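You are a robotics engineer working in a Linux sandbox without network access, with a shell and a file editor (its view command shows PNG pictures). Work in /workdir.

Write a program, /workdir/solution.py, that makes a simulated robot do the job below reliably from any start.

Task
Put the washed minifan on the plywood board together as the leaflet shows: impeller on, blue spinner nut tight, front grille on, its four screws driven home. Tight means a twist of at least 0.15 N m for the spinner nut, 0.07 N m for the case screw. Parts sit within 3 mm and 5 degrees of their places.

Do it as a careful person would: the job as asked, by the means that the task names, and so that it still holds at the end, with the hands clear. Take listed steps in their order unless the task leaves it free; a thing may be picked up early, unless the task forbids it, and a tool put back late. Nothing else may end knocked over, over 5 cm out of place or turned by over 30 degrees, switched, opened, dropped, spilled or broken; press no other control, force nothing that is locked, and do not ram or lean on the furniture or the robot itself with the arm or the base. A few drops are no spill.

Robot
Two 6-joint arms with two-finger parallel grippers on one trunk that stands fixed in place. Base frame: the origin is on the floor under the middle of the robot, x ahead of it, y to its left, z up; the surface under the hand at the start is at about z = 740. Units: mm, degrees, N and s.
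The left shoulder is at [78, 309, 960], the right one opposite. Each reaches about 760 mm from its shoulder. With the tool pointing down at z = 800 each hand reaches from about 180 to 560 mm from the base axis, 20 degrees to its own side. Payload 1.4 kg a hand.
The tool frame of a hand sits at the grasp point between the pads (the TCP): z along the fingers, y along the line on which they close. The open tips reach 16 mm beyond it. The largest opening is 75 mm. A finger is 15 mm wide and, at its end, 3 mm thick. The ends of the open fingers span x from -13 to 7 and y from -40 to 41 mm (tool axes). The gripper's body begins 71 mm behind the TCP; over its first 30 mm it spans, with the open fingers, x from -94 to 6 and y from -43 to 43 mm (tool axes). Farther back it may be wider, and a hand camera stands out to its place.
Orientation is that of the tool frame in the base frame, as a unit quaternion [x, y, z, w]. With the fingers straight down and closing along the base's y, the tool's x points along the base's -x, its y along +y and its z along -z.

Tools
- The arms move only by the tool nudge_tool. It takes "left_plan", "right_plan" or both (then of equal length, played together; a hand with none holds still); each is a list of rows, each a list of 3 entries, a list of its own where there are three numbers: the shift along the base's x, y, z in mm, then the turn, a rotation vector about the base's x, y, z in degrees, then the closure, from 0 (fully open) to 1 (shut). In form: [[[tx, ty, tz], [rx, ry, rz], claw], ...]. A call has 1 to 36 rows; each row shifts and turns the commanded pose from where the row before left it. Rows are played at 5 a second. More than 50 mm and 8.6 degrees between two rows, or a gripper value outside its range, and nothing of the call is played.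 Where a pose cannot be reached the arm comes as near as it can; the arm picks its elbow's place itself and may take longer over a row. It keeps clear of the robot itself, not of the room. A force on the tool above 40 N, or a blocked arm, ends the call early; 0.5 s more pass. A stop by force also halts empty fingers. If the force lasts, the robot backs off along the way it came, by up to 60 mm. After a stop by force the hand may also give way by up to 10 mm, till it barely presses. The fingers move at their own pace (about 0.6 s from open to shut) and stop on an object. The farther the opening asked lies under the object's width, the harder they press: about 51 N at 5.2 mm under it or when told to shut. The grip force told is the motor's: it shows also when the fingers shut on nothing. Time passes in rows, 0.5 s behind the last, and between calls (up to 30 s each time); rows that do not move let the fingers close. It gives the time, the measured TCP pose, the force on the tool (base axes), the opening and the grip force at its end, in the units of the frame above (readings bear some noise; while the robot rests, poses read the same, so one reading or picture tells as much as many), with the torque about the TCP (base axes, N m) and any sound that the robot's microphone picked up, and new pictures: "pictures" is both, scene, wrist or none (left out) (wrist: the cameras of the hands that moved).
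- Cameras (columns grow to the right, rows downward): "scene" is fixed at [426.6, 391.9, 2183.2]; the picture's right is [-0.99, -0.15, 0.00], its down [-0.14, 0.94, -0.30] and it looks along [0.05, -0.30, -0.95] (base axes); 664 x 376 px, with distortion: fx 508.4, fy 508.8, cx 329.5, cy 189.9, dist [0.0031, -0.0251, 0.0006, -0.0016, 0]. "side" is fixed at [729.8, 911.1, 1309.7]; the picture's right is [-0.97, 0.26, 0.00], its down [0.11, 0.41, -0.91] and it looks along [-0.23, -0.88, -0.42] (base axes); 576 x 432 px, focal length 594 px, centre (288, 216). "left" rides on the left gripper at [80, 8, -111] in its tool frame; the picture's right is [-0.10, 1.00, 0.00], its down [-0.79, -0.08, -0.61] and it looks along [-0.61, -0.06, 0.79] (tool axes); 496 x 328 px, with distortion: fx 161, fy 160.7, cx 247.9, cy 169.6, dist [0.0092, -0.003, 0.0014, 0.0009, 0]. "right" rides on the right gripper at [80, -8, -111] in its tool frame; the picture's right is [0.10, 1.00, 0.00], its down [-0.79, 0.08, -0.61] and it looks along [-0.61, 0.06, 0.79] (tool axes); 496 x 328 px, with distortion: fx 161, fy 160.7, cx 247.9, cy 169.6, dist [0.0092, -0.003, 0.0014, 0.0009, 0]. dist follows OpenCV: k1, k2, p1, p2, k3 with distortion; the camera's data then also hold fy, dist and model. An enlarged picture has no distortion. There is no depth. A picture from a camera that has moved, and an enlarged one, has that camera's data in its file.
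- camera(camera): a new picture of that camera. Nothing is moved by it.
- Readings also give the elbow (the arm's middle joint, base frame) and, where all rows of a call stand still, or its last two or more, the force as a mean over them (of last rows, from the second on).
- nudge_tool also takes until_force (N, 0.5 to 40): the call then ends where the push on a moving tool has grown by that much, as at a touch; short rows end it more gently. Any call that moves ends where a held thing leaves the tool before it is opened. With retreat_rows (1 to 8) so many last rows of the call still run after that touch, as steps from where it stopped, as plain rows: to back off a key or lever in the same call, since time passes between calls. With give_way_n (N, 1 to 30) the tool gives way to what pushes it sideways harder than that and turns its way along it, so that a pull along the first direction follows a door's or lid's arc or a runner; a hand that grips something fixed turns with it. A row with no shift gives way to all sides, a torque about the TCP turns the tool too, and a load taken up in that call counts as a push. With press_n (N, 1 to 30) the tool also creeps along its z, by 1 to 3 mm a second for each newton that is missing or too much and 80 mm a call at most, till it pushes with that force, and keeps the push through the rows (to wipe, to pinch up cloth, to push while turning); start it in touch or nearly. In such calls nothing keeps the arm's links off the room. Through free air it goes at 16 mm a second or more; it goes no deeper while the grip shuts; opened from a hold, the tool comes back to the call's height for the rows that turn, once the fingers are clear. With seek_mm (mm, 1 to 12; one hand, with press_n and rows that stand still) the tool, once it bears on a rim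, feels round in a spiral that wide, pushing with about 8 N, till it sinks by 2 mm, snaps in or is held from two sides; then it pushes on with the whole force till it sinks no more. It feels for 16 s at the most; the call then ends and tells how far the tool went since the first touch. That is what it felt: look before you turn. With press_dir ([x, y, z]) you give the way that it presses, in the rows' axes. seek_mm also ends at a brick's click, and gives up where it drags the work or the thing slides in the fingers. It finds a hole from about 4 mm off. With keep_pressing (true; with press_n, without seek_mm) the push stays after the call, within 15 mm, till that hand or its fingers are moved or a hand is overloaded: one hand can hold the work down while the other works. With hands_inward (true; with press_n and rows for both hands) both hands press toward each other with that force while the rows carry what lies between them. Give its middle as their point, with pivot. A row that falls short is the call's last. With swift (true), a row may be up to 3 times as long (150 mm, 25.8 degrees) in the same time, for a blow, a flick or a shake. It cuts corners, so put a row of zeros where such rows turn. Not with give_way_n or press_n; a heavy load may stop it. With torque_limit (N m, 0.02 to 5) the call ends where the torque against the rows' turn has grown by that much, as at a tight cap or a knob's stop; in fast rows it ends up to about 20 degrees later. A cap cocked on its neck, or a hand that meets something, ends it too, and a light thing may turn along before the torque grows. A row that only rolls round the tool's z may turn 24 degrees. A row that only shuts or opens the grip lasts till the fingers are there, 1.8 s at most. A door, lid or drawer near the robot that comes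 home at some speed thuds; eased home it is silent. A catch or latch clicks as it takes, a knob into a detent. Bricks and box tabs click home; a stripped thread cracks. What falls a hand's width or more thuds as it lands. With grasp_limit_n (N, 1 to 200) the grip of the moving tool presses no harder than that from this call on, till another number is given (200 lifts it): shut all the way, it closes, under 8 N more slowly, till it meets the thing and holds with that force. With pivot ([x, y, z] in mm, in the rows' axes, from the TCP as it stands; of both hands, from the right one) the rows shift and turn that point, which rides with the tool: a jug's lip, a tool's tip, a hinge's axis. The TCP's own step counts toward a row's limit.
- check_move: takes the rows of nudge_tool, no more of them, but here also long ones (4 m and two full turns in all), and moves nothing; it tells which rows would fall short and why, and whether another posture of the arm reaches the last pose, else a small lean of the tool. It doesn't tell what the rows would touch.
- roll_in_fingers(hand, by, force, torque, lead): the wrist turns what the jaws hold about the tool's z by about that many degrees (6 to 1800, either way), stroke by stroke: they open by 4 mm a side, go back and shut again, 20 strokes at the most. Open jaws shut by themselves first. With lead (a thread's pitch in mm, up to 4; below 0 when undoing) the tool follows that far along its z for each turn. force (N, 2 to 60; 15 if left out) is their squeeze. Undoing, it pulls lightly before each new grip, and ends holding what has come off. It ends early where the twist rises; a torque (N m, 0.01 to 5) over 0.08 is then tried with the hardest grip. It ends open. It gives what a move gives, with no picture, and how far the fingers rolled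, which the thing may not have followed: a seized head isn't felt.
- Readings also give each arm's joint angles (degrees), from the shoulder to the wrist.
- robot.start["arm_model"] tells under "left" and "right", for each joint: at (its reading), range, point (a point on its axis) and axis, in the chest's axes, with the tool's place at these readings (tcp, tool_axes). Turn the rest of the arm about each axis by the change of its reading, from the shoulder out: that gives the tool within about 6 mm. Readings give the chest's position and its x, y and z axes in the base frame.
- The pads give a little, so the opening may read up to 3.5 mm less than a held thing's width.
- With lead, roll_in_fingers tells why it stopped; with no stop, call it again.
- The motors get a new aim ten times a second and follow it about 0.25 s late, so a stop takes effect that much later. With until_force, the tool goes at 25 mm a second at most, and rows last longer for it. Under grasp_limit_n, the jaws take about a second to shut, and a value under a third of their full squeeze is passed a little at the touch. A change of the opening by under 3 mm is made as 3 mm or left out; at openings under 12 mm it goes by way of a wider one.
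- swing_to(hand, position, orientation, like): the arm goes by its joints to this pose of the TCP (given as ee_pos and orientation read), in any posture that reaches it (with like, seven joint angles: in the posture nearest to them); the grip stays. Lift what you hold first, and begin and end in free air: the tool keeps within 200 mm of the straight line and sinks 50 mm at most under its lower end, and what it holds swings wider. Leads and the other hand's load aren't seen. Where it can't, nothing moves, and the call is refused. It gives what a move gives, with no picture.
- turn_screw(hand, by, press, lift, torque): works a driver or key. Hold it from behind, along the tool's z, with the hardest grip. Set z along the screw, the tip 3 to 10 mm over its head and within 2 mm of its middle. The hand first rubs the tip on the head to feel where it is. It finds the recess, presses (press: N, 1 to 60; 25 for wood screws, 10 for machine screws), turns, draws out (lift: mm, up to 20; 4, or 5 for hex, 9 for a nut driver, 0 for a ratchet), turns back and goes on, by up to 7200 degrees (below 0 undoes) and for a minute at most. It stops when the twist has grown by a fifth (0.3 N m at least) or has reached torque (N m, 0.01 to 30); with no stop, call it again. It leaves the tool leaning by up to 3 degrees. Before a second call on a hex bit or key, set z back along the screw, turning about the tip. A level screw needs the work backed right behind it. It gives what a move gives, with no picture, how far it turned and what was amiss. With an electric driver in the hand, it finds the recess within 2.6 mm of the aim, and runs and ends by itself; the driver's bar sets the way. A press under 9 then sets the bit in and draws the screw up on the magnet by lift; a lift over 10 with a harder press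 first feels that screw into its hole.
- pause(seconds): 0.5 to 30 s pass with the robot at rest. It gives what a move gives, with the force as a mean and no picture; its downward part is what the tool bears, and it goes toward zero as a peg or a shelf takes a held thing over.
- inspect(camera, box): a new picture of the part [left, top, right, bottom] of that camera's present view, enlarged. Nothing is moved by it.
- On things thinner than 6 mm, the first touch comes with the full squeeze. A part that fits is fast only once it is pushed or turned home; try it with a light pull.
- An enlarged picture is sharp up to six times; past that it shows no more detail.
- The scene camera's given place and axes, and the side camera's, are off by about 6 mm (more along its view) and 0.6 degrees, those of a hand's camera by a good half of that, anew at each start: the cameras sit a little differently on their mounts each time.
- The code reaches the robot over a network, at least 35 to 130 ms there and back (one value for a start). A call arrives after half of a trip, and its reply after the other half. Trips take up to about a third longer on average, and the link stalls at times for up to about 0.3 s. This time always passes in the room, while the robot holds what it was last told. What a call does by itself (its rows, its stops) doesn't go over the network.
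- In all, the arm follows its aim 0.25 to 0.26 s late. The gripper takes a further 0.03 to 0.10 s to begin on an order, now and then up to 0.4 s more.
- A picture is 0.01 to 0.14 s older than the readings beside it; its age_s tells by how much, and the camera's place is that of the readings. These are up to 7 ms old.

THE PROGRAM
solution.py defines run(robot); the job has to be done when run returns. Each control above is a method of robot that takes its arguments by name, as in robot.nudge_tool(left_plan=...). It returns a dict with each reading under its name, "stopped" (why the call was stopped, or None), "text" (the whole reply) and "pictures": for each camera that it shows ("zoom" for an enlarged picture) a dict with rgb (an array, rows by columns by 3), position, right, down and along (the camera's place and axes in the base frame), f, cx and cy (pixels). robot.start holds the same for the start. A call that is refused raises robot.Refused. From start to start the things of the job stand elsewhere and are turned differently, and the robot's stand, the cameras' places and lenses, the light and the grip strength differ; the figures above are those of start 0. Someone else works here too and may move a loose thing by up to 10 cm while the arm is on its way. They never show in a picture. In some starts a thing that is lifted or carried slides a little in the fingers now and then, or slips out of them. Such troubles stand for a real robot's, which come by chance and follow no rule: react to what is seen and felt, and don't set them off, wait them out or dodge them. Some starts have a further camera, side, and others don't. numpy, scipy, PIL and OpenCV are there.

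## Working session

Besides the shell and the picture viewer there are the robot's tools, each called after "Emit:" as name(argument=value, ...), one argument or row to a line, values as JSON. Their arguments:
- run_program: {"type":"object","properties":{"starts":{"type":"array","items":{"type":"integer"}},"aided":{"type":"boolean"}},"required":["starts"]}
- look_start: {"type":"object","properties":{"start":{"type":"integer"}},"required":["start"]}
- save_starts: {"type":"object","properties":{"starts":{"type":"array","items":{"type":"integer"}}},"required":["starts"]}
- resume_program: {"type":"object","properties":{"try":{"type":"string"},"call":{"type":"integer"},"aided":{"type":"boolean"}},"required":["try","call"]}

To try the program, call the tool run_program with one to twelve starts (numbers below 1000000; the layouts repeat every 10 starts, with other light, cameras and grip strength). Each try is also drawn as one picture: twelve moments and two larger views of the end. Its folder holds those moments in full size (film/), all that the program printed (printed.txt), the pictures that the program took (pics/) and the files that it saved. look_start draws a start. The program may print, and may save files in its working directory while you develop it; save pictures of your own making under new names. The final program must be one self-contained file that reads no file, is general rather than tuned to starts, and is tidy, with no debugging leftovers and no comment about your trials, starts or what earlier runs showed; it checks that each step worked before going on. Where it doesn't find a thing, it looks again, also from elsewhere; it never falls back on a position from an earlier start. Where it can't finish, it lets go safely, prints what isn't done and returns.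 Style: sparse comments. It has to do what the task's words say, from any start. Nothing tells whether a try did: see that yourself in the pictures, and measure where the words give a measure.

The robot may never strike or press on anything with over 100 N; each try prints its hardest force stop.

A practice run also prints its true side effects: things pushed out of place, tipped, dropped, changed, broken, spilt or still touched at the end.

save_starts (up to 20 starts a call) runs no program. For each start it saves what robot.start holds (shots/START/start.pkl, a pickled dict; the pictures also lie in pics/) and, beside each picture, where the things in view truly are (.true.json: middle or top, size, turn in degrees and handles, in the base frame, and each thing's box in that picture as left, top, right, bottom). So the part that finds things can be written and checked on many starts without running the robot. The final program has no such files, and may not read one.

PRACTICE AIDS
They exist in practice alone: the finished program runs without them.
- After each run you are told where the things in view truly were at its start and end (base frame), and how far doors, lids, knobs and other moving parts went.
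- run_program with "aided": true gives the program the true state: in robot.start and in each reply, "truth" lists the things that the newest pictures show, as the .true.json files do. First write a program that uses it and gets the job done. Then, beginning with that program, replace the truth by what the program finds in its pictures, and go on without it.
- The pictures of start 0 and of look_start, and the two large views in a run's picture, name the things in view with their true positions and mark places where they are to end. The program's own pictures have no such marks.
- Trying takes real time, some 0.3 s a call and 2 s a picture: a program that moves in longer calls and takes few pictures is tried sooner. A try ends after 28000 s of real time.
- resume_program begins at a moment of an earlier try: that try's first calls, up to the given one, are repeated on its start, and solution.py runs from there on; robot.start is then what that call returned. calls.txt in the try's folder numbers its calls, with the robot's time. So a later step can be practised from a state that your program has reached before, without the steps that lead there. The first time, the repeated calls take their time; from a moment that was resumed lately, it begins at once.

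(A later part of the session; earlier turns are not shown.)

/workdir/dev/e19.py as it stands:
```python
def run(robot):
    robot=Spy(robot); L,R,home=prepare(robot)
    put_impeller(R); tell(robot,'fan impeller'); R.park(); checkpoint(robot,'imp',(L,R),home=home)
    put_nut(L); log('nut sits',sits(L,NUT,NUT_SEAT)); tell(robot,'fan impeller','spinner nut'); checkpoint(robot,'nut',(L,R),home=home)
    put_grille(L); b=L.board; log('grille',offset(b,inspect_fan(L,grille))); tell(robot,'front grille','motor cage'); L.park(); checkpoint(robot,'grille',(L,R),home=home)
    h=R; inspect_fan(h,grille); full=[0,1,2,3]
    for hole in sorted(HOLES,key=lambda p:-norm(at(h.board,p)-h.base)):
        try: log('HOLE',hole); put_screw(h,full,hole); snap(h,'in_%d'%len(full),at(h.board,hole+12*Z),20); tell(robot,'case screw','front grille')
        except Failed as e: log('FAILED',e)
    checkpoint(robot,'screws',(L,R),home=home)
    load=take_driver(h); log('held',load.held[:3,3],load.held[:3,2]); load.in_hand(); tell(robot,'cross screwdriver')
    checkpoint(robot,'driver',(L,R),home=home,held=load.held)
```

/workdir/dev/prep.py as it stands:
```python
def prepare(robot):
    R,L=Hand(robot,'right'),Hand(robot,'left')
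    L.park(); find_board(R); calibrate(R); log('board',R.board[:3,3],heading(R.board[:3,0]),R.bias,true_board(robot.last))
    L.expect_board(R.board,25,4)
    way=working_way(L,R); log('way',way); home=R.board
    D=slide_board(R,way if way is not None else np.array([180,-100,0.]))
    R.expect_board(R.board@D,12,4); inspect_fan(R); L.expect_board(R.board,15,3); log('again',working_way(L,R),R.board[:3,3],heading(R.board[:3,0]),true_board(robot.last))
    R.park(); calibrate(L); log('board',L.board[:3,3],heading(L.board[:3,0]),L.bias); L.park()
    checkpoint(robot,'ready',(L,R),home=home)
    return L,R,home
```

View /workdir/v/a.png

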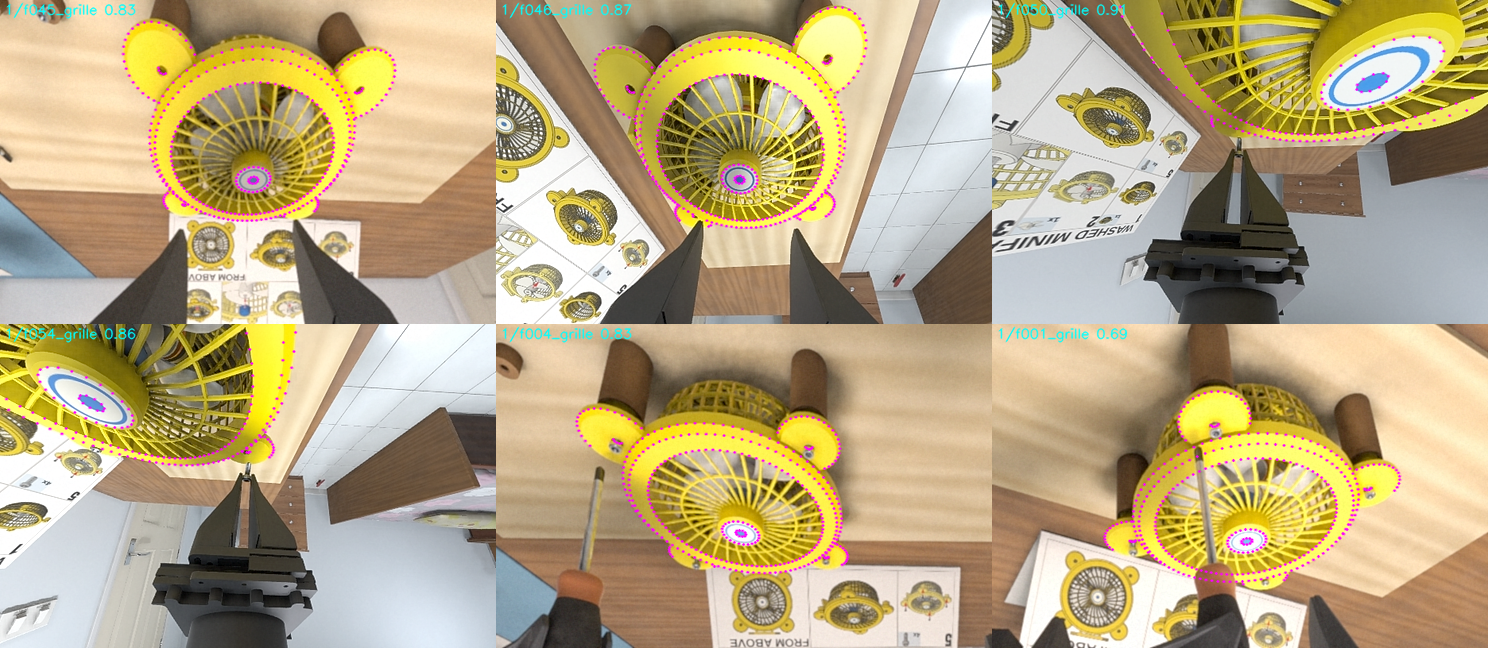

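```bash
cd /workdir && wc -l src/*.py dev/hooks.py dev/prep.py dev/e19.py dev/e24.py && cat src/a_geom.py src/b_vision.py
```

```text
   93 src/a_geom.py
  256 src/b_vision.py
  140 src/c_parts.py
  256 src/d_arm.py
  149 src/e_board.py
  161 src/f_loose.py
   63 src/g_fan.py
   75 src/h_screws.py
   94 src/i_drive.py
   73 dev/hooks.py
   10 dev/prep.py
   12 dev/e19.py
   33 dev/e24.py
 1415 total
import cv2
import numpy as np
from scipy.spatial.transform import Rotation

# Units: mm, degrees, N. A pose is a 4 x 4 matrix.
X, Y, Z = np.eye(3)


def norm(v):
    return float(np.linalg.norm(v))


def unit(v):
    return np.asarray(v, float) / np.linalg.norm(v, axis=-1, keepdims=True)


def rot(v):
    return cv2.Rodrigues(np.radians(np.asarray(v, float)))[0]


def rotvec(R):
    return np.degrees(Rotation.from_matrix(R[:3, :3]).as_rotvec())


def pose(p=(0, 0, 0), R=np.eye(3)):
    T = np.eye(4)
    T[:3, :3], T[:3, 3] = R, p
    return T


def shift(x=0, y=0, z=0):
    return pose((x, y, z))


def spin(angle):
    return pose(R=rot(Z * angle))


def inv(T):
    return np.linalg.inv(T)


def at(T, points):
    return np.asarray(points, float) @ T[:3, :3].T + T[:3, 3]


def stepped(T, x):
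    return T @ pose(x[:3], rot(x[3:]))


def swung(T, point, angle):
    """T turned round the upright through the point."""
    return pose(point, rot(Z * angle)) @ pose(-point) @ T


def offset(A, B):
    """The shift and turn, in the axes of A, that lead from A to B."""
    D = inv(A) @ B
    return np.r_[D[:3, 3], rotvec(D)]


def heading(v):
    return float(np.degrees(np.arctan2(v[1], v[0])))


def between(a, b):
    return float(np.degrees(np.arccos(np.clip(unit(a) @ unit(b), -1, 1))))


def wrap(angle, period=360):
    return (angle + period / 2) % period - period / 2


def slopes(function, n, step=0.01):
    """The Jacobian of a function of n numbers, at zero."""
    zero = function(np.zeros(n))
    return np.stack([(function(step * e) - zero) / step for e in np.eye(n)], -1)


def spread(*deviations):
    """A pose's covariance from deviations along and about its axes: two numbers, or six."""
    return np.diag(np.repeat(deviations, 6 // len(deviations)) ** 2.0)


def carried(doubt, T):
    """The covariance of G @ T, given that of G."""
    slope = slopes(lambda x: offset(T, stepped(np.eye(4), x) @ T), 6)
    return slope @ doubt @ slope.T


def leaning(yaw, lean):
    """Tool axes with level jaws, the fingers leaning from straight down toward yaw."""
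    return rot(Z * yaw) @ rot(-Y * lean) @ np.diag([-1.0, 1, -1])


# ---------------------------------------------------------------- pictures

TONES = {
    "light": lambda r, g, b: r + g + b + 40,
    "dark": lambda r, g, b: -(r + g + b + 40),
    "yellow": lambda r, g, b: np.maximum(np.minimum(r, g) - b, 0) + 15,
    "blue": lambda r, g, b: np.maximum(b - r + 20, 0) + 25,
    "orange": lambda r, g, b: np.maximum(r - 1.2 * g, 0) + 15,
    "white": lambda r, g, b: 100 * (b + 10) / (r + 10),
}


class Shot:
    """An undistorted picture with its camera's pose."""

    def __init__(self, picture, camera=None):
        self.rgb = np.asarray(picture["rgb"], np.float32)
        self.f, self.centre = picture["f"], np.array([picture["cx"], picture["cy"]])
        if camera is None:
            axes = np.column_stack([picture[k] for k in ("right", "down", "along")])
            camera = pose(picture["position"], Rotation.from_matrix(axes).as_matrix())
        self.camera = camera
        self.free = np.ones(self.rgb.shape[:2], np.uint8)
        self.cache = {}

    def local(self, points):
        return (points - self.camera[:3, 3]) @ self.camera[:3, :3]

    def pixel(self, points):
        q = self.local(points)
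        return self.centre + self.f * q[..., :2] / np.maximum(q[..., 2:], 1)

    def ray(self, pixel):
        d = (np.asarray(pixel, float) - self.centre) / self.f
        return np.concatenate([d, np.ones_like(d[..., :1])], -1) @ self.camera[:3, :3].T

    def on_plane(self, pixel, frame, z):
        """Where the pixel's ray meets the height z of frame, in that frame."""
        eye, d = at(inv(frame), self.camera[:3, 3]), self.ray(pixel) @ frame[:3, :3]
        return eye + d * (z - eye[2]) / d[..., 2:]

    def hide(self, points):
        hull = cv2.convexHull(np.clip(self.pixel(points), -3000, 3000).astype(np.int32))
        cv2.fillConvexPoly(self.free, hull, 0)

    def sees(self, pixel):
        u, v = np.round(pixel[..., 0]).astype(int), np.round(pixel[..., 1]).astype(int)
        h, w = self.free.shape
        return (u > 2) & (u < w - 3) & (v > 2) & (v < h - 3) & (self.free[v.clip(0, h - 1), u.clip(0, w - 1)] > 0)

    def tone(self, name, blur=0.7):
        """A grey picture in which one kind of surface stands out."""
        if (name, blur) not in self.cache:
            self.cache[name, blur] = cv2.GaussianBlur(TONES[name](*np.moveaxis(self.rgb, 2, 0)), (0, 0), blur)
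        return self.cache[name, blur]


class Ground:
    """A shot redrawn from straight above, at one height of a frame, 2 mm to a cell."""

    def __init__(self, shot, frame, z, half_x, half_y):
        x, y = np.meshgrid(np.arange(-half_x, half_x, 2.0), np.arange(-half_y, half_y, 2.0))
        self.points = np.dstack([x, y, np.full_like(x, z)])
        pixel = shot.pixel(at(frame, self.points))
        self.seen = shot.sees(pixel)
        self.r, self.g, self.b = np.moveaxis(sample(shot.rgb, pixel), 2, 0) + 1

    def yellow(self):
        return self.seen & (self.b < 0.45 * self.g) & (self.g > 0.72 * self.r) & (self.g > 50)

    def pale(self):
        """Less coloured than the wood round it."""
        return self.seen & (self.b / self.r > 1.22 * np.percentile((self.b / self.r)[self.seen], 45))

    def white(self):
        return self.pale() & (self.b < 1.25 * self.r) & (self.b > 0.8 * np.median(self.b[self.seen]))

    def black(self):
        return self.pale() & (self.r < 0.6 * np.median(self.r[self.seen]))

    def blue(self):
        return self.seen & (self.b > 1.6 * self.r) & (self.b > 1.1 * self.g)

    def blobs(self, mask, area, bridge):
        """The middle and the heading of each patch of about this area, the likeliest first."""
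        mask = cv2.morphologyEx(mask.astype(np.uint8), cv2.MORPH_OPEN, np.ones((2, 2), np.uint8))
        mask = cv2.morphologyEx(mask, cv2.MORPH_CLOSE, np.ones((bridge // 2 | 1,) * 2, np.uint8))
        _, labels, stats, _ = cv2.connectedComponentsWithStats(mask)
        misfit = abs(np.log(4 * stats[:, 4] / area))
        for k in (k for k in np.argsort(misfit) if k and misfit[k] < 0.9):
            points = self.points[labels == k]
            yield points.mean(0), heading(np.linalg.eigh(np.cov(points[:, :2].T))[1][:, 1])

    def peaks(self, mask, radius, count):
        """The places round which the mask is densest, each with the share of the disc that it fills."""
        disc = cv2.getStructuringElement(cv2.MORPH_ELLIPSE, (int(radius) | 1,) * 2).astype(np.float32)
        share = cv2.filter2D(mask.astype(np.float32), -1, disc / disc.sum(), borderType=cv2.BORDER_CONSTANT)
        for _ in range(count):
            best = np.unravel_index(share.argmax(), share.shape)
            yield self.points[best], float(share[best])
            share[np.linalg.norm(self.points - self.points[best], axis=2) < 1.4 * radius] = 0


def sample(image, pixel):
    pixel = np.asarray(pixel, np.float32)
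    flat = pixel.reshape(-1, pixel.shape[-2], 2)
    out = cv2.remap(image, flat[..., 0], flat[..., 1], cv2.INTER_LINEAR, borderMode=cv2.BORDER_REPLICATE)
    return out.reshape(pixel.shape[:-1] + image.shape[2:])


class Outline:
    """Points on a thing's edges. At each, its tone falls toward the direction out."""

    def __init__(self, eye):
        self.eye, self.parts = eye, []

    def add(self, points, along, out, tone, signed=True, weight=1.0, keep=None):
        shown = slice(None) if keep is None else keep(points)
        points, along, out = (np.broadcast_to(a, points.shape)[shown] for a in (points, along, out))
        n = len(points)
        self.parts.append((points, along, out, np.full(n, tone, "U8"), np.full(n, signed), np.full(n, weight)))

    def ring(self, centre, radius, n, tone, side=0, hole=False, slope=0.0, **how):
        """side: 1 for the half that faces the eye, -1 for the other half."""
        a = (np.arange(n) + 0.5) * 2 * np.pi / n
        out = np.c_[np.cos(a), np.sin(a), 0 * a]
        points = np.asarray(centre, float) + radius * out
        shown = side * np.einsum("ij,ij->i", self.eye - points, out + slope * Z) >= 0
        self.add(points[shown], np.cross(Z, out[shown]), out[shown] * (-1 if hole else 1), tone, **how)

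    def line(self, a, b, n, out, tone, **how):
        self.add(np.linspace(a, b, n), unit(np.subtract(b, a)), np.asarray(out, float), tone, **how)

    def flanks(self, centre, radius, z0, z1, n, tone, upper=None, **how):
        """The two side lines of an upright cylinder, or of a cone with another upper radius."""
        centre = np.array([centre[0], centre[1], 0.0])
        toward = (self.eye - centre) * (1, 1, 0)
        if norm(toward) > 1.2 * radius:
            for sign in (1, -1):
                out = rot(Z * sign * np.degrees(np.arccos(radius / norm(toward)))) @ unit(toward)
                self.line(centre + radius * out + z0 * Z, centre + (upper or radius) * out + z1 * Z, n, out, tone, **how)

    def band(self, z, radius, n, tone, out, **how):
        """The line between two colours round an upright cylinder, as far as it faces the eye."""
        a = np.radians(heading(self.eye) + np.linspace(-55, 55, n // 2))
        radial = np.c_[np.cos(a), np.sin(a), 0 * a]
        self.add(radius * radial + z * Z, np.cross(Z, radial), out, tone, **how)


def in_sight(eye, points, centre, radius, z0, z1, inner=0.0):
    """Whether the lines from the eye to the points pass clear of an upright cylinder or tube."""
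    heights = np.linspace(z0, z1, 6)[:, None]
    t = (heights - points[:, 2]) / (eye[2] - points[:, 2])
    r = np.linalg.norm(points[:, :2] + t[..., None] * (eye - points)[:, :2] - centre[:2], axis=2)
    return ~((t > 1e-4) & (r < radius) & (r >= inner)).any(0)


class Edges:
    """An outline as one shot shows it with the thing at a given pose."""

    def __init__(self, shot, model, T, margin=0):
        outline = Outline(at(inv(T), shot.camera[:3, 3]))
        model(outline)
        points, along, out, tone, signed, weight = (np.concatenate(a) for a in zip(*outline.parts))
        pixel = shot.pixel(at(T, points))
        tangent = shot.pixel(at(T, points + 0.1 * along)) - pixel + 1e-9
        normal = unit(tangent[:, ::-1] * (1, -1))
        normal *= np.sign(((shot.pixel(at(T, points + 0.1 * out)) - pixel) * normal).sum(1) + 1e-12)[:, None]
        size = np.array(shot.free.shape[::-1])
        shown = (abs(pixel - size / 2) < size / 2 + margin).all(1) if margin else shot.sees(pixel)
        self.points, self.pixel, self.normal = points[shown], pixel[shown], normal[shown]
        self.tone, self.signed, self.weight = tone[shown], signed[shown], weight[shown]

    def fall(self, shot, pixel, span, blur):
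        """How much the tone falls across each edge at pixel[edge, candidate]: as it is, and as a share of it."""
        inside, outside = np.ones((2,) + pixel.shape[:2], np.float32)
        for name in set(self.tone):
            k = self.tone == name
            image, step = shot.tone(name, blur), self.normal[k, None] * span
            inside[k], outside[k] = sample(image, pixel[k] - step), sample(image, pixel[k] + step)
        fall = np.where(self.signed[:, None], inside - outside, abs(inside - outside)) * shot.sees(pixel)
        return fall, 2 * fall / abs(inside + outside)

    def nearest(self, shot, reach):
        """The offset of the best edge along each normal, whether there is one, and its contrast."""
        s = np.arange(-reach - 1, reach + 1.01, 0.5)
        g, contrast = self.fall(shot, self.pixel[:, None] + self.normal[:, None] * s[:, None], 1.0, 0.7)
        peak = (g[:, 1:-1] >= g[:, :-2]) & (g[:, 1:-1] > g[:, 2:]) & (contrast[:, 1:-1] > 0.03)
        merit = peak * np.tanh(contrast[:, 1:-1] / 0.25) * np.exp(-(s[1:-1] / reach) ** 2)
        k, i = merit.argmax(1) + 1, np.arange(len(g))
        a, b, c = g[i, k - 1], g[i, k], g[i, k + 1]
        return s[k] + 0.25 * (a - c) / np.minimum(a - 2 * b + c, -1e-6), merit.max(1) > 0, contrast[i, k]


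class Fit:
    """The pose of an outline in a shot, from a guess and its covariance. score is the share of edges found."""

    def __init__(self, shot, model, guess, doubt, tries=4):
        self.shot, self.model, self.guess, self.doubt = shot, model, guess, doubt
        self.pose, self.score, self.merit, self.count = guess, 0.0, -np.inf, 0
        self.information = np.zeros((6, 6))
        for start in self.starts(tries):
            self.refine(start)

    def starts(self, tries):
        """Draws poses from the covariance and slides each over the picture."""
        shot, found = self.shot, []
        first = Edges(shot, self.model, self.guess, 40)
        if len(first.points) < 8:
            return []
        middle = first.points.mean(0)
        slope = slopes(lambda x: shot.pixel(at(stepped(self.guess, x), middle)), 6)
        scatter = slope @ self.doubt @ slope.T + 0.5 * np.eye(2)
        gain = self.doubt @ slope.T @ np.linalg.inv(scatter)
        reach = 3 * np.sqrt(scatter.diagonal().max())
        blur = float(np.clip(np.ceil(reach / 20), 1, 3))
        line = np.arange(-min(reach // blur, 45), min(reach // blur, 45) + 1) * blur
        grid = np.stack(np.meshgrid(line, line), -1).reshape(-1, 2)
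        far = (grid @ np.linalg.inv(scatter) * grid).sum(1)
        grid, far = grid[far < 10], far[far < 10]
        draws = np.random.default_rng(0).multivariate_normal(np.zeros(6), self.doubt, tries)
        draws[0] = 0
        for x in draws - draws @ slope.T @ gain.T:
            edges = Edges(shot, self.model, stepped(self.guess, x), 40)
            if len(edges.points) < 8:
                continue
            contrast = edges.fall(shot, edges.pixel[:, None] + grid, blur, blur)[1]
            merit = edges.weight @ np.tanh(contrast / 0.25) * np.exp(-far / 40)
            for _ in range(2):
                best = merit.argmax()
                found.append((merit[best], stepped(self.guess, x + gain @ grid[best])))
                merit[np.linalg.norm(grid - grid[best], axis=1) < 3 * blur] = -1e9
        return [self.guess] + [T for _, T in sorted(found, key=lambda item: -item[0])[:2 + tries // 3]]

    def refine(self, T):
        shot, prior = self.shot, np.linalg.inv(self.doubt)
        for reach in (7, 6, 4.5, 3.5, 2.5, 2, 1.5):
            edges = Edges(shot, self.model, T)
            if len(edges.points) < 8:
                return
            away, found, contrast = edges.nearest(shot, reach)
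            slope = slopes(lambda x: (shot.pixel(at(stepped(T, x), edges.points)) * edges.normal).sum(1), 6)
            x, noise = np.zeros(6), max(reach / 4, 0.5)
            before, link = offset(self.guess, T), slopes(lambda x: offset(self.guess, stepped(T, x)), 6)
            for _ in range(4):
                w = found * edges.weight / (1 + ((away - slope @ x) / noise) ** 2) / noise ** 2 / 3
                information = slope.T @ (w[:, None] * slope)
                x = np.linalg.solve(information + link.T @ prior @ link, slope.T @ (w * away) - link.T @ prior @ before)
            T = stepped(T, x)
        close = found * np.exp(-((away - slope @ x) / 1.2) ** 2) * edges.weight
        merit = close @ np.tanh(abs(contrast) / 0.15) - 0.5 * before @ prior @ before
        if merit > self.merit:
            self.pose, self.merit, self.information = T, merit, information
            self.score, self.count = close.sum() / edges.weight.sum(), len(close)
```

```bash
cd /workdir && cat src/c_parts.py
```

```text
# ---------------------------------------------------------------- the parts
# Each part's frame has z up and its origin on the axis.

HOLES = 76.1 * np.array([[-1, 1, 0], [1, 1, 0], [1, -1, 0], [-1, -1, 0]])
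HOLDERS = np.array([[174, -126, -70], [220, -126, -70], [174, -76, -70], [220, -76, -70.0]])
TABLE, BOARD, RIM_HEIGHT = 740.0, 14.0, 87.0
EAR, SCREW, HEAD, STANDING = 7.0, 18.5, 4.5, 11.6


def posts(o):
    """The board's posts and the bosses in them, in the cage's frame."""
    clear = lambda p: in_sight(o.eye, p, 0 * Z, 100, -60, 12)
    for hole in HOLES:
        o.flanks(hole, 16, -30, -80, 8, "dark", keep=clear)
        o.ring(hole - 85 * Z, 16, 16, "dark", side=1, keep=clear, weight=0.5)


def cage(o):
    """Origin at the height of the rim's top."""
    off_bosses = lambda p: np.linalg.norm(p[:, None, :2] - HOLES[:, :2], axis=2).min(1) > 18
    outside = lambda p: (np.hypot(p[:, 0], p[:, 1]) > 99) & in_sight(o.eye, p, 0 * Z, 93, -60, 0)
    o.ring((0, 0, 0), 80, 90, "yellow", side=1, hole=True)
    o.ring((0, 0, 0), 80, 90, "light", side=-1, hole=True)
    o.ring((0, 0, 0), 92, 100, "yellow", side=-1, keep=off_bosses)
    o.ring((0, 0, 0), 92, 100, "light", side=1, keep=off_bosses)
    o.ring((0, 0, -8), 91, 60, "yellow", side=1, keep=off_bosses, weight=0.5)
    o.ring((0, 0, -8), 80, 50, "yellow", side=-1, hole=True, weight=0.5)
    for hole in HOLES:
        o.ring(hole - 0.6 * Z, 2.2, 8, "light", hole=True)
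        o.ring(hole - 1.5 * Z, 12, 20, "yellow", side=-1, keep=outside)
        o.ring(hole - 1.5 * Z, 12, 20, "light", side=1, keep=outside, weight=0.5)
        o.flanks(hole, 12, -4, -14, 3, "yellow", keep=outside)
    posts(o)


def holders(o):
    """The pegs in which the screws stand, in the cage's frame."""
    for top in HOLDERS:
        o.flanks(top, 9, top[2] - 2, top[2] - 14, 6, "dark")
        o.ring(top - 17 * Z, 9, 20, "dark", side=1)
        o.ring(top, 9, 20, "dark", side=-1, keep=lambda p: in_sight(o.eye, p, top, 5.5, top[2] + 5, top[2] + 12))


def grille(o):
    """Origin in the face that rests on the cage's rim."""
    clear = lambda p: in_sight(o.eye, p, 0 * Z, 98, 5, 16) & (np.hypot(p[:, 0], p[:, 1]) > 101)
    past_knob = lambda p: in_sight(o.eye, p, 0 * Z, 23, 18, 35)
    o.ring((0, 0, 17), 79.8, 90, "yellow", hole=True, keep=past_knob)
    o.ring((0, 0, 17), 94, 90, "yellow", keep=past_knob, signed=False, weight=0.5)
    o.ring((0, 0, 12), 99, 90, "yellow", side=1, slope=1, keep=past_knob, signed=False, weight=0.5)
    o.ring((0, 0, 34.3), 17, 24, "yellow", hole=True)
    o.ring((0, 0, 34.3), 4.7, 10, "blue")
    for hole in HOLES:
        o.ring(hole + (EAR - 1) * Z, 2.9, 10, "light", hole=True, side=-1, keep=clear)
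        o.ring(hole + 5 * Z, 26, 36, "yellow", side=1, slope=1, keep=clear, signed=False)


def impeller(o):
    """Origin under the hub."""
    o.ring((0, 0, 30), 4.3, 24, "light", hole=True, weight=2)
    o.ring((0, 0, 28.5), 16.2, 40, "light", side=1, signed=False)
    o.ring((0, 0, 28.5), 16.2, 40, "light", side=-1, signed=False, weight=0.5)
    o.flanks(0 * Z, 16.2, 17, 27, 8, "light", signed=False, weight=0.5)


def nut(o):
    """Origin under the nut."""
    o.ring((0, 0, 19), 12, 36, "blue", side=-1, slope=-2)
    o.ring((0, 0, 19), 12, 36, "light", side=1, signed=False, weight=0.3)
    o.flanks(0 * Z, 13.8, 3, 13, 10, "blue")
    o.ring((0, 0, 2.2), 13.8, 36, "blue", side=1)


def head(o):
    """Origin in the middle of the top of a screw's head."""
    o.ring((0, 0, 0), 2.85, 24, "light", hole=True)
    o.ring((0, 0, 0), 3.65, 24, "light", side=1)
    o.ring((0, 0, -1), 4.4, 24, "white", side=-1, weight=0.5)


def head_on_ear(o):
    head(o)
    o.ring((0, 0, -1), 4.45, 32, "white")


def screw(o):
    head(o)
    o.flanks(0 * Z, 2.5, -7, 2 - SCREW, 12, "white")
    o.ring((0, 0, 1.3 - SCREW), 2.45, 16, "white", side=1)


def screw_in_holder(o):
    head(o)
    o.flanks(0 * Z, 2.5, -7.5, -10.5, 4, "white")
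    o.flanks(0 * Z, 9, -14, -26, 10, "dark")
    o.ring((0, 0, -STANDING - 17), 9, 24, "dark", side=1)
    o.ring((0, 0, -STANDING), 9, 24, "dark", side=-1, keep=lambda p: in_sight(o.eye, p, 0 * Z, 5.5, -6, 1))


def driver_tip(o):
    """Origin in the tip, z toward the handle."""
    off_handle = lambda p: in_sight(o.eye, p, 0 * Z, 14, 103, 190)
    o.flanks(0 * Z, 2.9, 4, 13, 8, "dark", upper=3)
    o.band(14, 3, 8, "dark", Z)
    o.flanks(0 * Z, 3, 16, 98, 20, "light", signed=False, weight=0.5, keep=off_handle)
    o.flanks(0 * Z, 13.2, 106, 123, 8, "orange")
    o.band(126.2, 13, 24, "orange", Z)


def screwdriver(o):
    driver_tip(o)
    o.flanks(0 * Z, 13.8, 129, 148, 8, "dark", upper=16.6)
    o.flanks(0 * Z, 16.9, 152, 186, 8, "dark")
    o.flanks(0 * Z, 16.6, 191, 196, 4, "orange", upper=15.6)
    o.band(189.5, 16, 24, "orange", -Z)


# A finger's edges as the hand's camera sees them: x, distance from the pad's plane, z (tool axes).
FINGER_BACK = np.array([[6, 3.15, 13], [6, 6, -3], [6, 7.4, -11], [6, 11.7, -22], [6, 18.75, -38]])
FINGER_FACE = np.array([[-4.6, -0.1, 15], [-18.2, 0.2, 2], [-26.7, 0.7, -8], [-38, 1.5, -20], [-53.8, 3, -34]])


def open_fingers(o):
    for sign in (1, -1):
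        place = lambda p: (np.asarray(p) + (0, 37.5, 0)) * (1, sign, 1)
        for edge, out in ((FINGER_BACK, sign * Y), (FINGER_FACE, -sign * Y)):
            for a, b in zip(edge, edge[1:]):
                o.line(place(a + 0.1 * (b - a)), place(b + 0.1 * (a - b)), 8, out, "dark")
        o.line(place((3, -0.1, 15)), place((-3.7, -0.1, 15)), 6, -sign * Y, "dark")
        o.line(place((6, 1.1, 15.5)), place((6, 1.9, 15.5)), 4, Z, "dark")


def gripper_hulls(gap):
    """Convex pieces that cover the gripper, in tool axes."""
    tip = [[8, -1, 17], [8, 4, 17], [-6, -1, 17], [8, 9, -11], [8, -1, -11], [-31, -0.5, -11]]
    root = [[8, 9, -11], [8, -1, -11], [-31, -0.5, -11], [8, 30, -58], [8, 30, -72], [8, -1, -72], [-80, 2, -58]]
    body = [[x, y, z] for x in (-96, 14) for y in (-62, 62) for z in (-64, -110)]
    return [(np.array(piece) + (0, gap / 2, 0)) * (1, sign, 1) for piece in (tip, root) for sign in (1, -1)] + [np.array(body)]
```

```bash
cd /workdir && cat src/d_arm.py
```

```text
# ---------------------------------------------------------------- the arms
# Joints: turn, shoulder, elbow, wrist pitch, wrist side, roll.

SHOULDER, UPPER_ARM, FOREARM, WRIST, ELBOW_KINK = 20.0, 264.0, 252.2, 74.0, 13.76
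WRIST_TO_TCP = np.array([44, 0, 166.3])
LOWEST = np.array([-148, -88, 2, -88, -88, -118])
HIGHEST = np.array([148, 118, 175, 88, 88, 118])
STIFFNESS = np.array([300, 450, 270, 12.5, 12, 12]) * 1000 / np.degrees(1) ** 2
MID_REACH = np.array([0, 25, 110, 45, 0, 0])
OPEN, FINGER_CORNER = 75.0, np.array([6, 0, 15.5])
HAND_HULL = np.array([[x, y, z] for x, z, half in ((101, -119, 22), (88, -105, 22), (40, -120, 12), (6, -70, 50), (-105, -58, 50))
                      for y in (-half, 0, half)])


class Failed(Exception):
    pass


def forward(base, q):
    turn = rot(Z * q[0])
    upper, fore, wrist = (turn @ rot(Y * a) for a in (q[1], q[1] + q[2] - ELBOW_KINK, q[1] + q[2] + q[3]))
    R = wrist @ rot(-X * q[4]) @ rot(Z * q[5])
    links = SHOULDER * turn[:, 0] + UPPER_ARM * upper[:, 2] + FOREARM * fore[:, 2] + WRIST * wrist[:, 2]
    return pose(base + links + R @ WRIST_TO_TCP, R)


def inverse(base, T):
    w = at(T, -WRIST_TO_TCP) - base
    turn = heading(w)
    w, R = w @ rot(Z * turn), rot(-Z * turn) @ T[:3, :3]
    pitch = heading((R[2, 2], R[0, 2])) % 360
    side = np.degrees(np.arcsin(R[1, 2]))
    r, _, h = w - WRIST * rot(Y * pitch)[:, 2] - SHOULDER * X
    bend = np.arccos(np.clip((r * r + h * h - UPPER_ARM ** 2 - FOREARM ** 2) / (2 * UPPER_ARM * FOREARM), -1, 1))
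    shoulder = heading((h, r)) - heading((UPPER_ARM + FOREARM * np.cos(bend), FOREARM * np.sin(bend)))
    elbow = np.degrees(bend) + ELBOW_KINK
    roll = heading(rot(X * side) @ rot(-Y * pitch) @ R[:, 0])
    return np.array([turn, shoulder, elbow, pitch - shoulder - elbow, side, roll])


def joint_errors(q, bias):
    """How far the joints are from their readings q.

    bias holds six fixed offsets, which turn the tool but hardly shift it in mid reach, and the shift
    that is left there. Near full stretch the joints cannot make up for the offsets' whole shift.
    """
    q = np.r_[q[:2], max(q[2], ELBOW_KINK + 2), q[3:]]
    way = bias[6:] + (forward(0, MID_REACH) - forward(0, MID_REACH + bias[:6]))[:3, 3]
    made_up = 1000 * (inverse(0, pose(way / 1000) @ forward(0, q)) - q)
    return bias[:6] + made_up * 8 / max(abs(made_up).max(), 8)


class Hand:
    """An arm with its gripper and camera.

    The joints' readings are off by some degrees. Each sight of the fan refines these errors and the
    board's pose (the cage's frame, x toward the screwdriver), and all poses here are corrected by them.
    """

    def __init__(self, robot, side):
        self.robot, self.side = robot, side
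        start = robot.start
        self.base = np.add(start["chest position"], start["arm_model"][side]["point"][0] * (X + Y))
        self.bias, self.board, self.claw = np.zeros(9), shift(z=TABLE + BOARD + RIM_HEIGHT), 0.0
        self.doubt = np.diag(np.array([1, 1, 1, 4, 3, 4, 4, 4, 7, 300, 300, 1, 0.2, 0.2, 90]) ** 2)
        self.load = np.zeros((0, 3))
        self.take(start)
        self.aim = self.reading
        self.wide = Shot(start["pictures"][side])
        self.mount = inv(self.reading) @ self.wide.camera

    def take(self, reply):
        self.reply = reply
        R = Rotation.from_quat(reply[self.side + "_orientation"]).as_matrix()
        self.reading = pose(reply[self.side + "_ee_pos"], R)
        self.joints = inverse(self.base, self.reading)
        self.gap = reply[self.side + "_finger_gap"]
        self.force, self.moment = np.array(reply[self.side + "_ft_force"]), np.array(reply[self.side + "_moment"])
        self.twist = self.moment[2]

    @property
    def pose(self):
        return self.true_pose(self.joints, self.bias)

    def true_pose(self, q, bias):
        return forward(self.base, q + joint_errors(q, bias))

    def angles(self, T):
        """What the joints read when the hand truly has this pose."""
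        q = true = inverse(self.base, T)
        for _ in range(5):
            q = true - joint_errors(q, self.bias)
        return q

    def room(self, T):
        """The degrees that the nearest joint has left at this pose; a straight elbow counts as a limit."""
        q = self.angles(T)
        stretch = min(q[2], inverse(self.base, T)[2]) - ELBOW_KINK - 8
        return min((q - LOWEST).min(), (HIGHEST - q).min(), stretch)

    def pushing(self, T, point, force):
        """The pose to aim at so that the soft joints, held at T, push with this force at a point of the hand."""
        q = self.angles(T)
        lever = slopes(lambda x: at(forward(self.base, q + x), point), 6)
        return self.true_pose(q + force @ lever / STIFFNESS, self.bias)

    def catch_up(self, share):
        """Takes a share of the joints' present lag into account in all later moves."""
        self.aim = stepped(self.aim, share * offset(self.aim, self.reading))

    def toward(self, point):
        return heading(np.asarray(point) - self.base)

    def rows(self, goals, pace):
        rows, last = [], self.aim
        for goal in goals:
            aim = forward(self.base, self.angles(goal))
            way, turn = aim[:3, 3] - last[:3, 3], rotvec(aim @ inv(last))
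            n = int(max(np.ceil(norm(way) / pace[0]), np.ceil(norm(turn) / pace[1]), 1))
            rows, last = rows + n * [[(way / n).tolist(), (turn / n).tolist(), self.claw]], aim
        return rows, last

    def move(self, *goals, gap=None, pace=(30, 8), rest=0, **how):
        """Goes through the poses in straight lines. Returns why it was stopped, or None."""
        self.claw = self.claw if gap is None else 1 - gap / OPEN
        rows, self.aim = self.rows(goals, pace)
        rows += rest * [[[0, 0, 0], [0, 0, 0], self.claw]]
        for first in range(0, len(rows), 36):
            self.take(self.robot.nudge_tool(**{self.side + "_plan": rows[first:first + 36]}, **how))
            stopped = self.reply["stopped"] or ("out of reach" if "out of reach" in self.reply["text"] else None)
            if stopped:
                self.aim = self.reading
                return stopped
        return None

    def settle(self, goal, point=0 * Z, within=0.6):
        """Brings a point of the hand to its place in free air, although the joints lag."""
        for _ in range(5):
            miss = (at(self.pose, point) - at(goal, point)) * (1, 1, 0.5)
            if max(norm(miss), norm(offset(self.pose, goal)[3:])) < within or self.force[2] > 8:
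                break
            self.aim = self.reading
            self.move(goal, pace=(10, 4))

    def can(self, *goals):
        """Whether the arm can go through the poses without meeting its limits or the trunk."""
        if min(map(self.room, goals)) < 2:
            return False
        route = self.route(goals[0], 80)[:-1]
        rows, _ = self.rows(route[::len(route) // 15 + 1] + list(goals), (500, 120))
        return "fall short" not in self.robot.check_move(**{self.side + "_plan": rows[:36]})["text"]

    def clear(self, T):
        """Whether the gripper's body and the camera stay off the board and the fan at this pose."""
        p = at(inv(self.board) @ T, HAND_HULL)
        return (p[:, 2] > np.where(np.hypot(p[:, 0], p[:, 1]) < 135, 24, 10 - RIM_HEIGHT)).all()

    def shot(self, point=None, radius=0.0):
        """A picture of a ball round the point, or of the whole view, with the gripper masked."""
        self.wide.camera = self.pose @ self.mount
        size = np.array(self.wide.free.shape[::-1])
        middle, half = size / 2, size / 2
        if point is not None:
            depth = max(self.wide.local(point)[2], 30)
            half = size * np.clip(self.wide.f * radius * norm(self.wide.local(point)) / depth ** 2 / size[1], 1 / 12, 0.5)
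            middle = np.clip(self.wide.pixel(point), half, size - half)
        box = [int(round(a)) for a in np.r_[middle - half, middle + half]]
        shot = Shot(self.robot.inspect(camera=self.side, box=box)["pictures"]["zoom"], self.wide.camera)
        for hull in gripper_hulls(self.gap):
            shot.hide(at(self.pose, hull))
        return shot

    def viewpoint(self, point, distance, lean=0, aside=0, askance=0):
        """A pose in reach, near this lean, from which the camera sees the point clear of the fingers."""
        for more in sorted(range(-40, 61, 5), key=abs):
            R = leaning(self.toward(point) + aside, lean + more)
            T = pose(point - distance * R @ rot(-Y * 16)[:, 2], rot(Z * askance) @ R) @ pose(-self.mount[:3, 3])
            if self.clear(T) and self.can(T):
                return T
        return None

    def raised(self, T, height):
        """T at least this high over the rim and with its load over all things, drawn in as far as the reach asks."""
        p = at(inv(self.board) @ T, np.vstack([HAND_HULL, self.load]))
        under = np.interp(np.hypot(p[:, 0], p[:, 1]), (140, 210), (42, -42)) - p[:, 2]
        T = shift(z=max(self.board[2, 3] + height - T[2, 3], under.max(), 0)) @ T
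        for _ in range(15):
            if inverse(self.base, T)[2] < ELBOW_KINK + 15:
                T = pose(10 * unit((self.base - T[:3, 3]) * (X + Y))) @ T
        return self.true_pose(np.clip(self.angles(T), LOWEST + 2, HIGHEST - 2), self.bias)

    def route(self, goal, height):
        a, b = (inverse(self.base, self.raised(T, height)) for T in (self.pose, goal))
        steps = np.linspace(a, b, int(abs(b - a).max() / (4 if len(self.load) else 15)) + 2)
        return [self.raised(forward(self.base, q), height) for q in steps] + [goal]

    def travel(self, goal, height=80, gap=None):
        """Up, across and down to the goal, through free air. Ends early if the load falls."""
        for more in (0, 60, 120):
            self.aim = self.reading
            stopped = self.move(*self.route(goal, height + more), gap=gap, rest=1)
            if not stopped or "left the tool" in stopped:
                return stopped or self.settle(goal, within=5)
            self.move(shift(40, 0, 20) @ self.pose)
        raise Failed(f"the {self.side} arm was stopped on its way: {stopped}")

    def relax(self):
        """Takes the load off the joints by aiming where they are."""
        self.move(self.pose)

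    def park(self, height=170):
        yaw = np.sign(self.base[1]) * 30
        self.travel(self.raised(pose((self.base + 300 * rot(Z * yaw)[:, 0]) * (X + Y), leaning(yaw, 10)), height))

    def seen_with(self, x, T):
        """Where T on the board would show if the offsets and the board's pose were off by x."""
        true = self.true_pose(self.joints, self.bias + x[:9])
        return self.pose @ inv(true) @ stepped(self.board, x[9:]) @ inv(self.board) @ T

    def doubt_of(self, T):
        slope = slopes(lambda x: offset(T, self.seen_with(x, T)), 15)
        return slope @ self.doubt @ slope.T + spread(1.5, 0.3)

    def learn(self, seen, information):
        """Takes in a sight of the board's frame."""
        noise = np.linalg.inv(information + 1e-4 * np.eye(6)) + spread(0.8, 0.15)
        misfit = lambda x: offset(seen, self.seen_with(x, self.board))
        x = np.zeros(15)
        for _ in range(4):
            slope = slopes(lambda dx: misfit(x + dx), 15)
            gain = self.doubt @ slope.T @ np.linalg.inv(slope @ self.doubt @ slope.T + noise)
            x = gain @ (slope @ x - misfit(x))
        self.bias, self.board = self.bias + x[:9], stepped(self.board, x[9:])
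        self.doubt = self.doubt - gain @ slope @ self.doubt + np.diag(6 * [0.03 ** 2] + 3 * [0.2 ** 2] + 6 * [0])
        self.doubt = (self.doubt + self.doubt.T) / 2

    def expect_board(self, board, shifted, turned):
        """Forgets where on the table the board lies, but for this guess."""
        self.board = board
        for k, deviation in ((9, shifted), (10, shifted), (14, turned)):
            self.doubt[k], self.doubt[:, k] = 0, 0
            self.doubt[k, k] = deviation ** 2

    def find_camera(self):
        """Corrects the camera's place on the hand by the open fingers, seen against a light ground."""
        fit = Fit(self.bare_shot(), open_fingers, self.pose, spread(3, 0.3), 8)
        if fit.score > 0.75:
            self.mount = inv(fit.pose) @ self.pose @ self.mount
        return fit.score > 0.75

    def bare_shot(self):
        shot = self.shot(at(self.pose, (0, 0, 0)), 38)
        shot.free[:] = 1
        return shot
```

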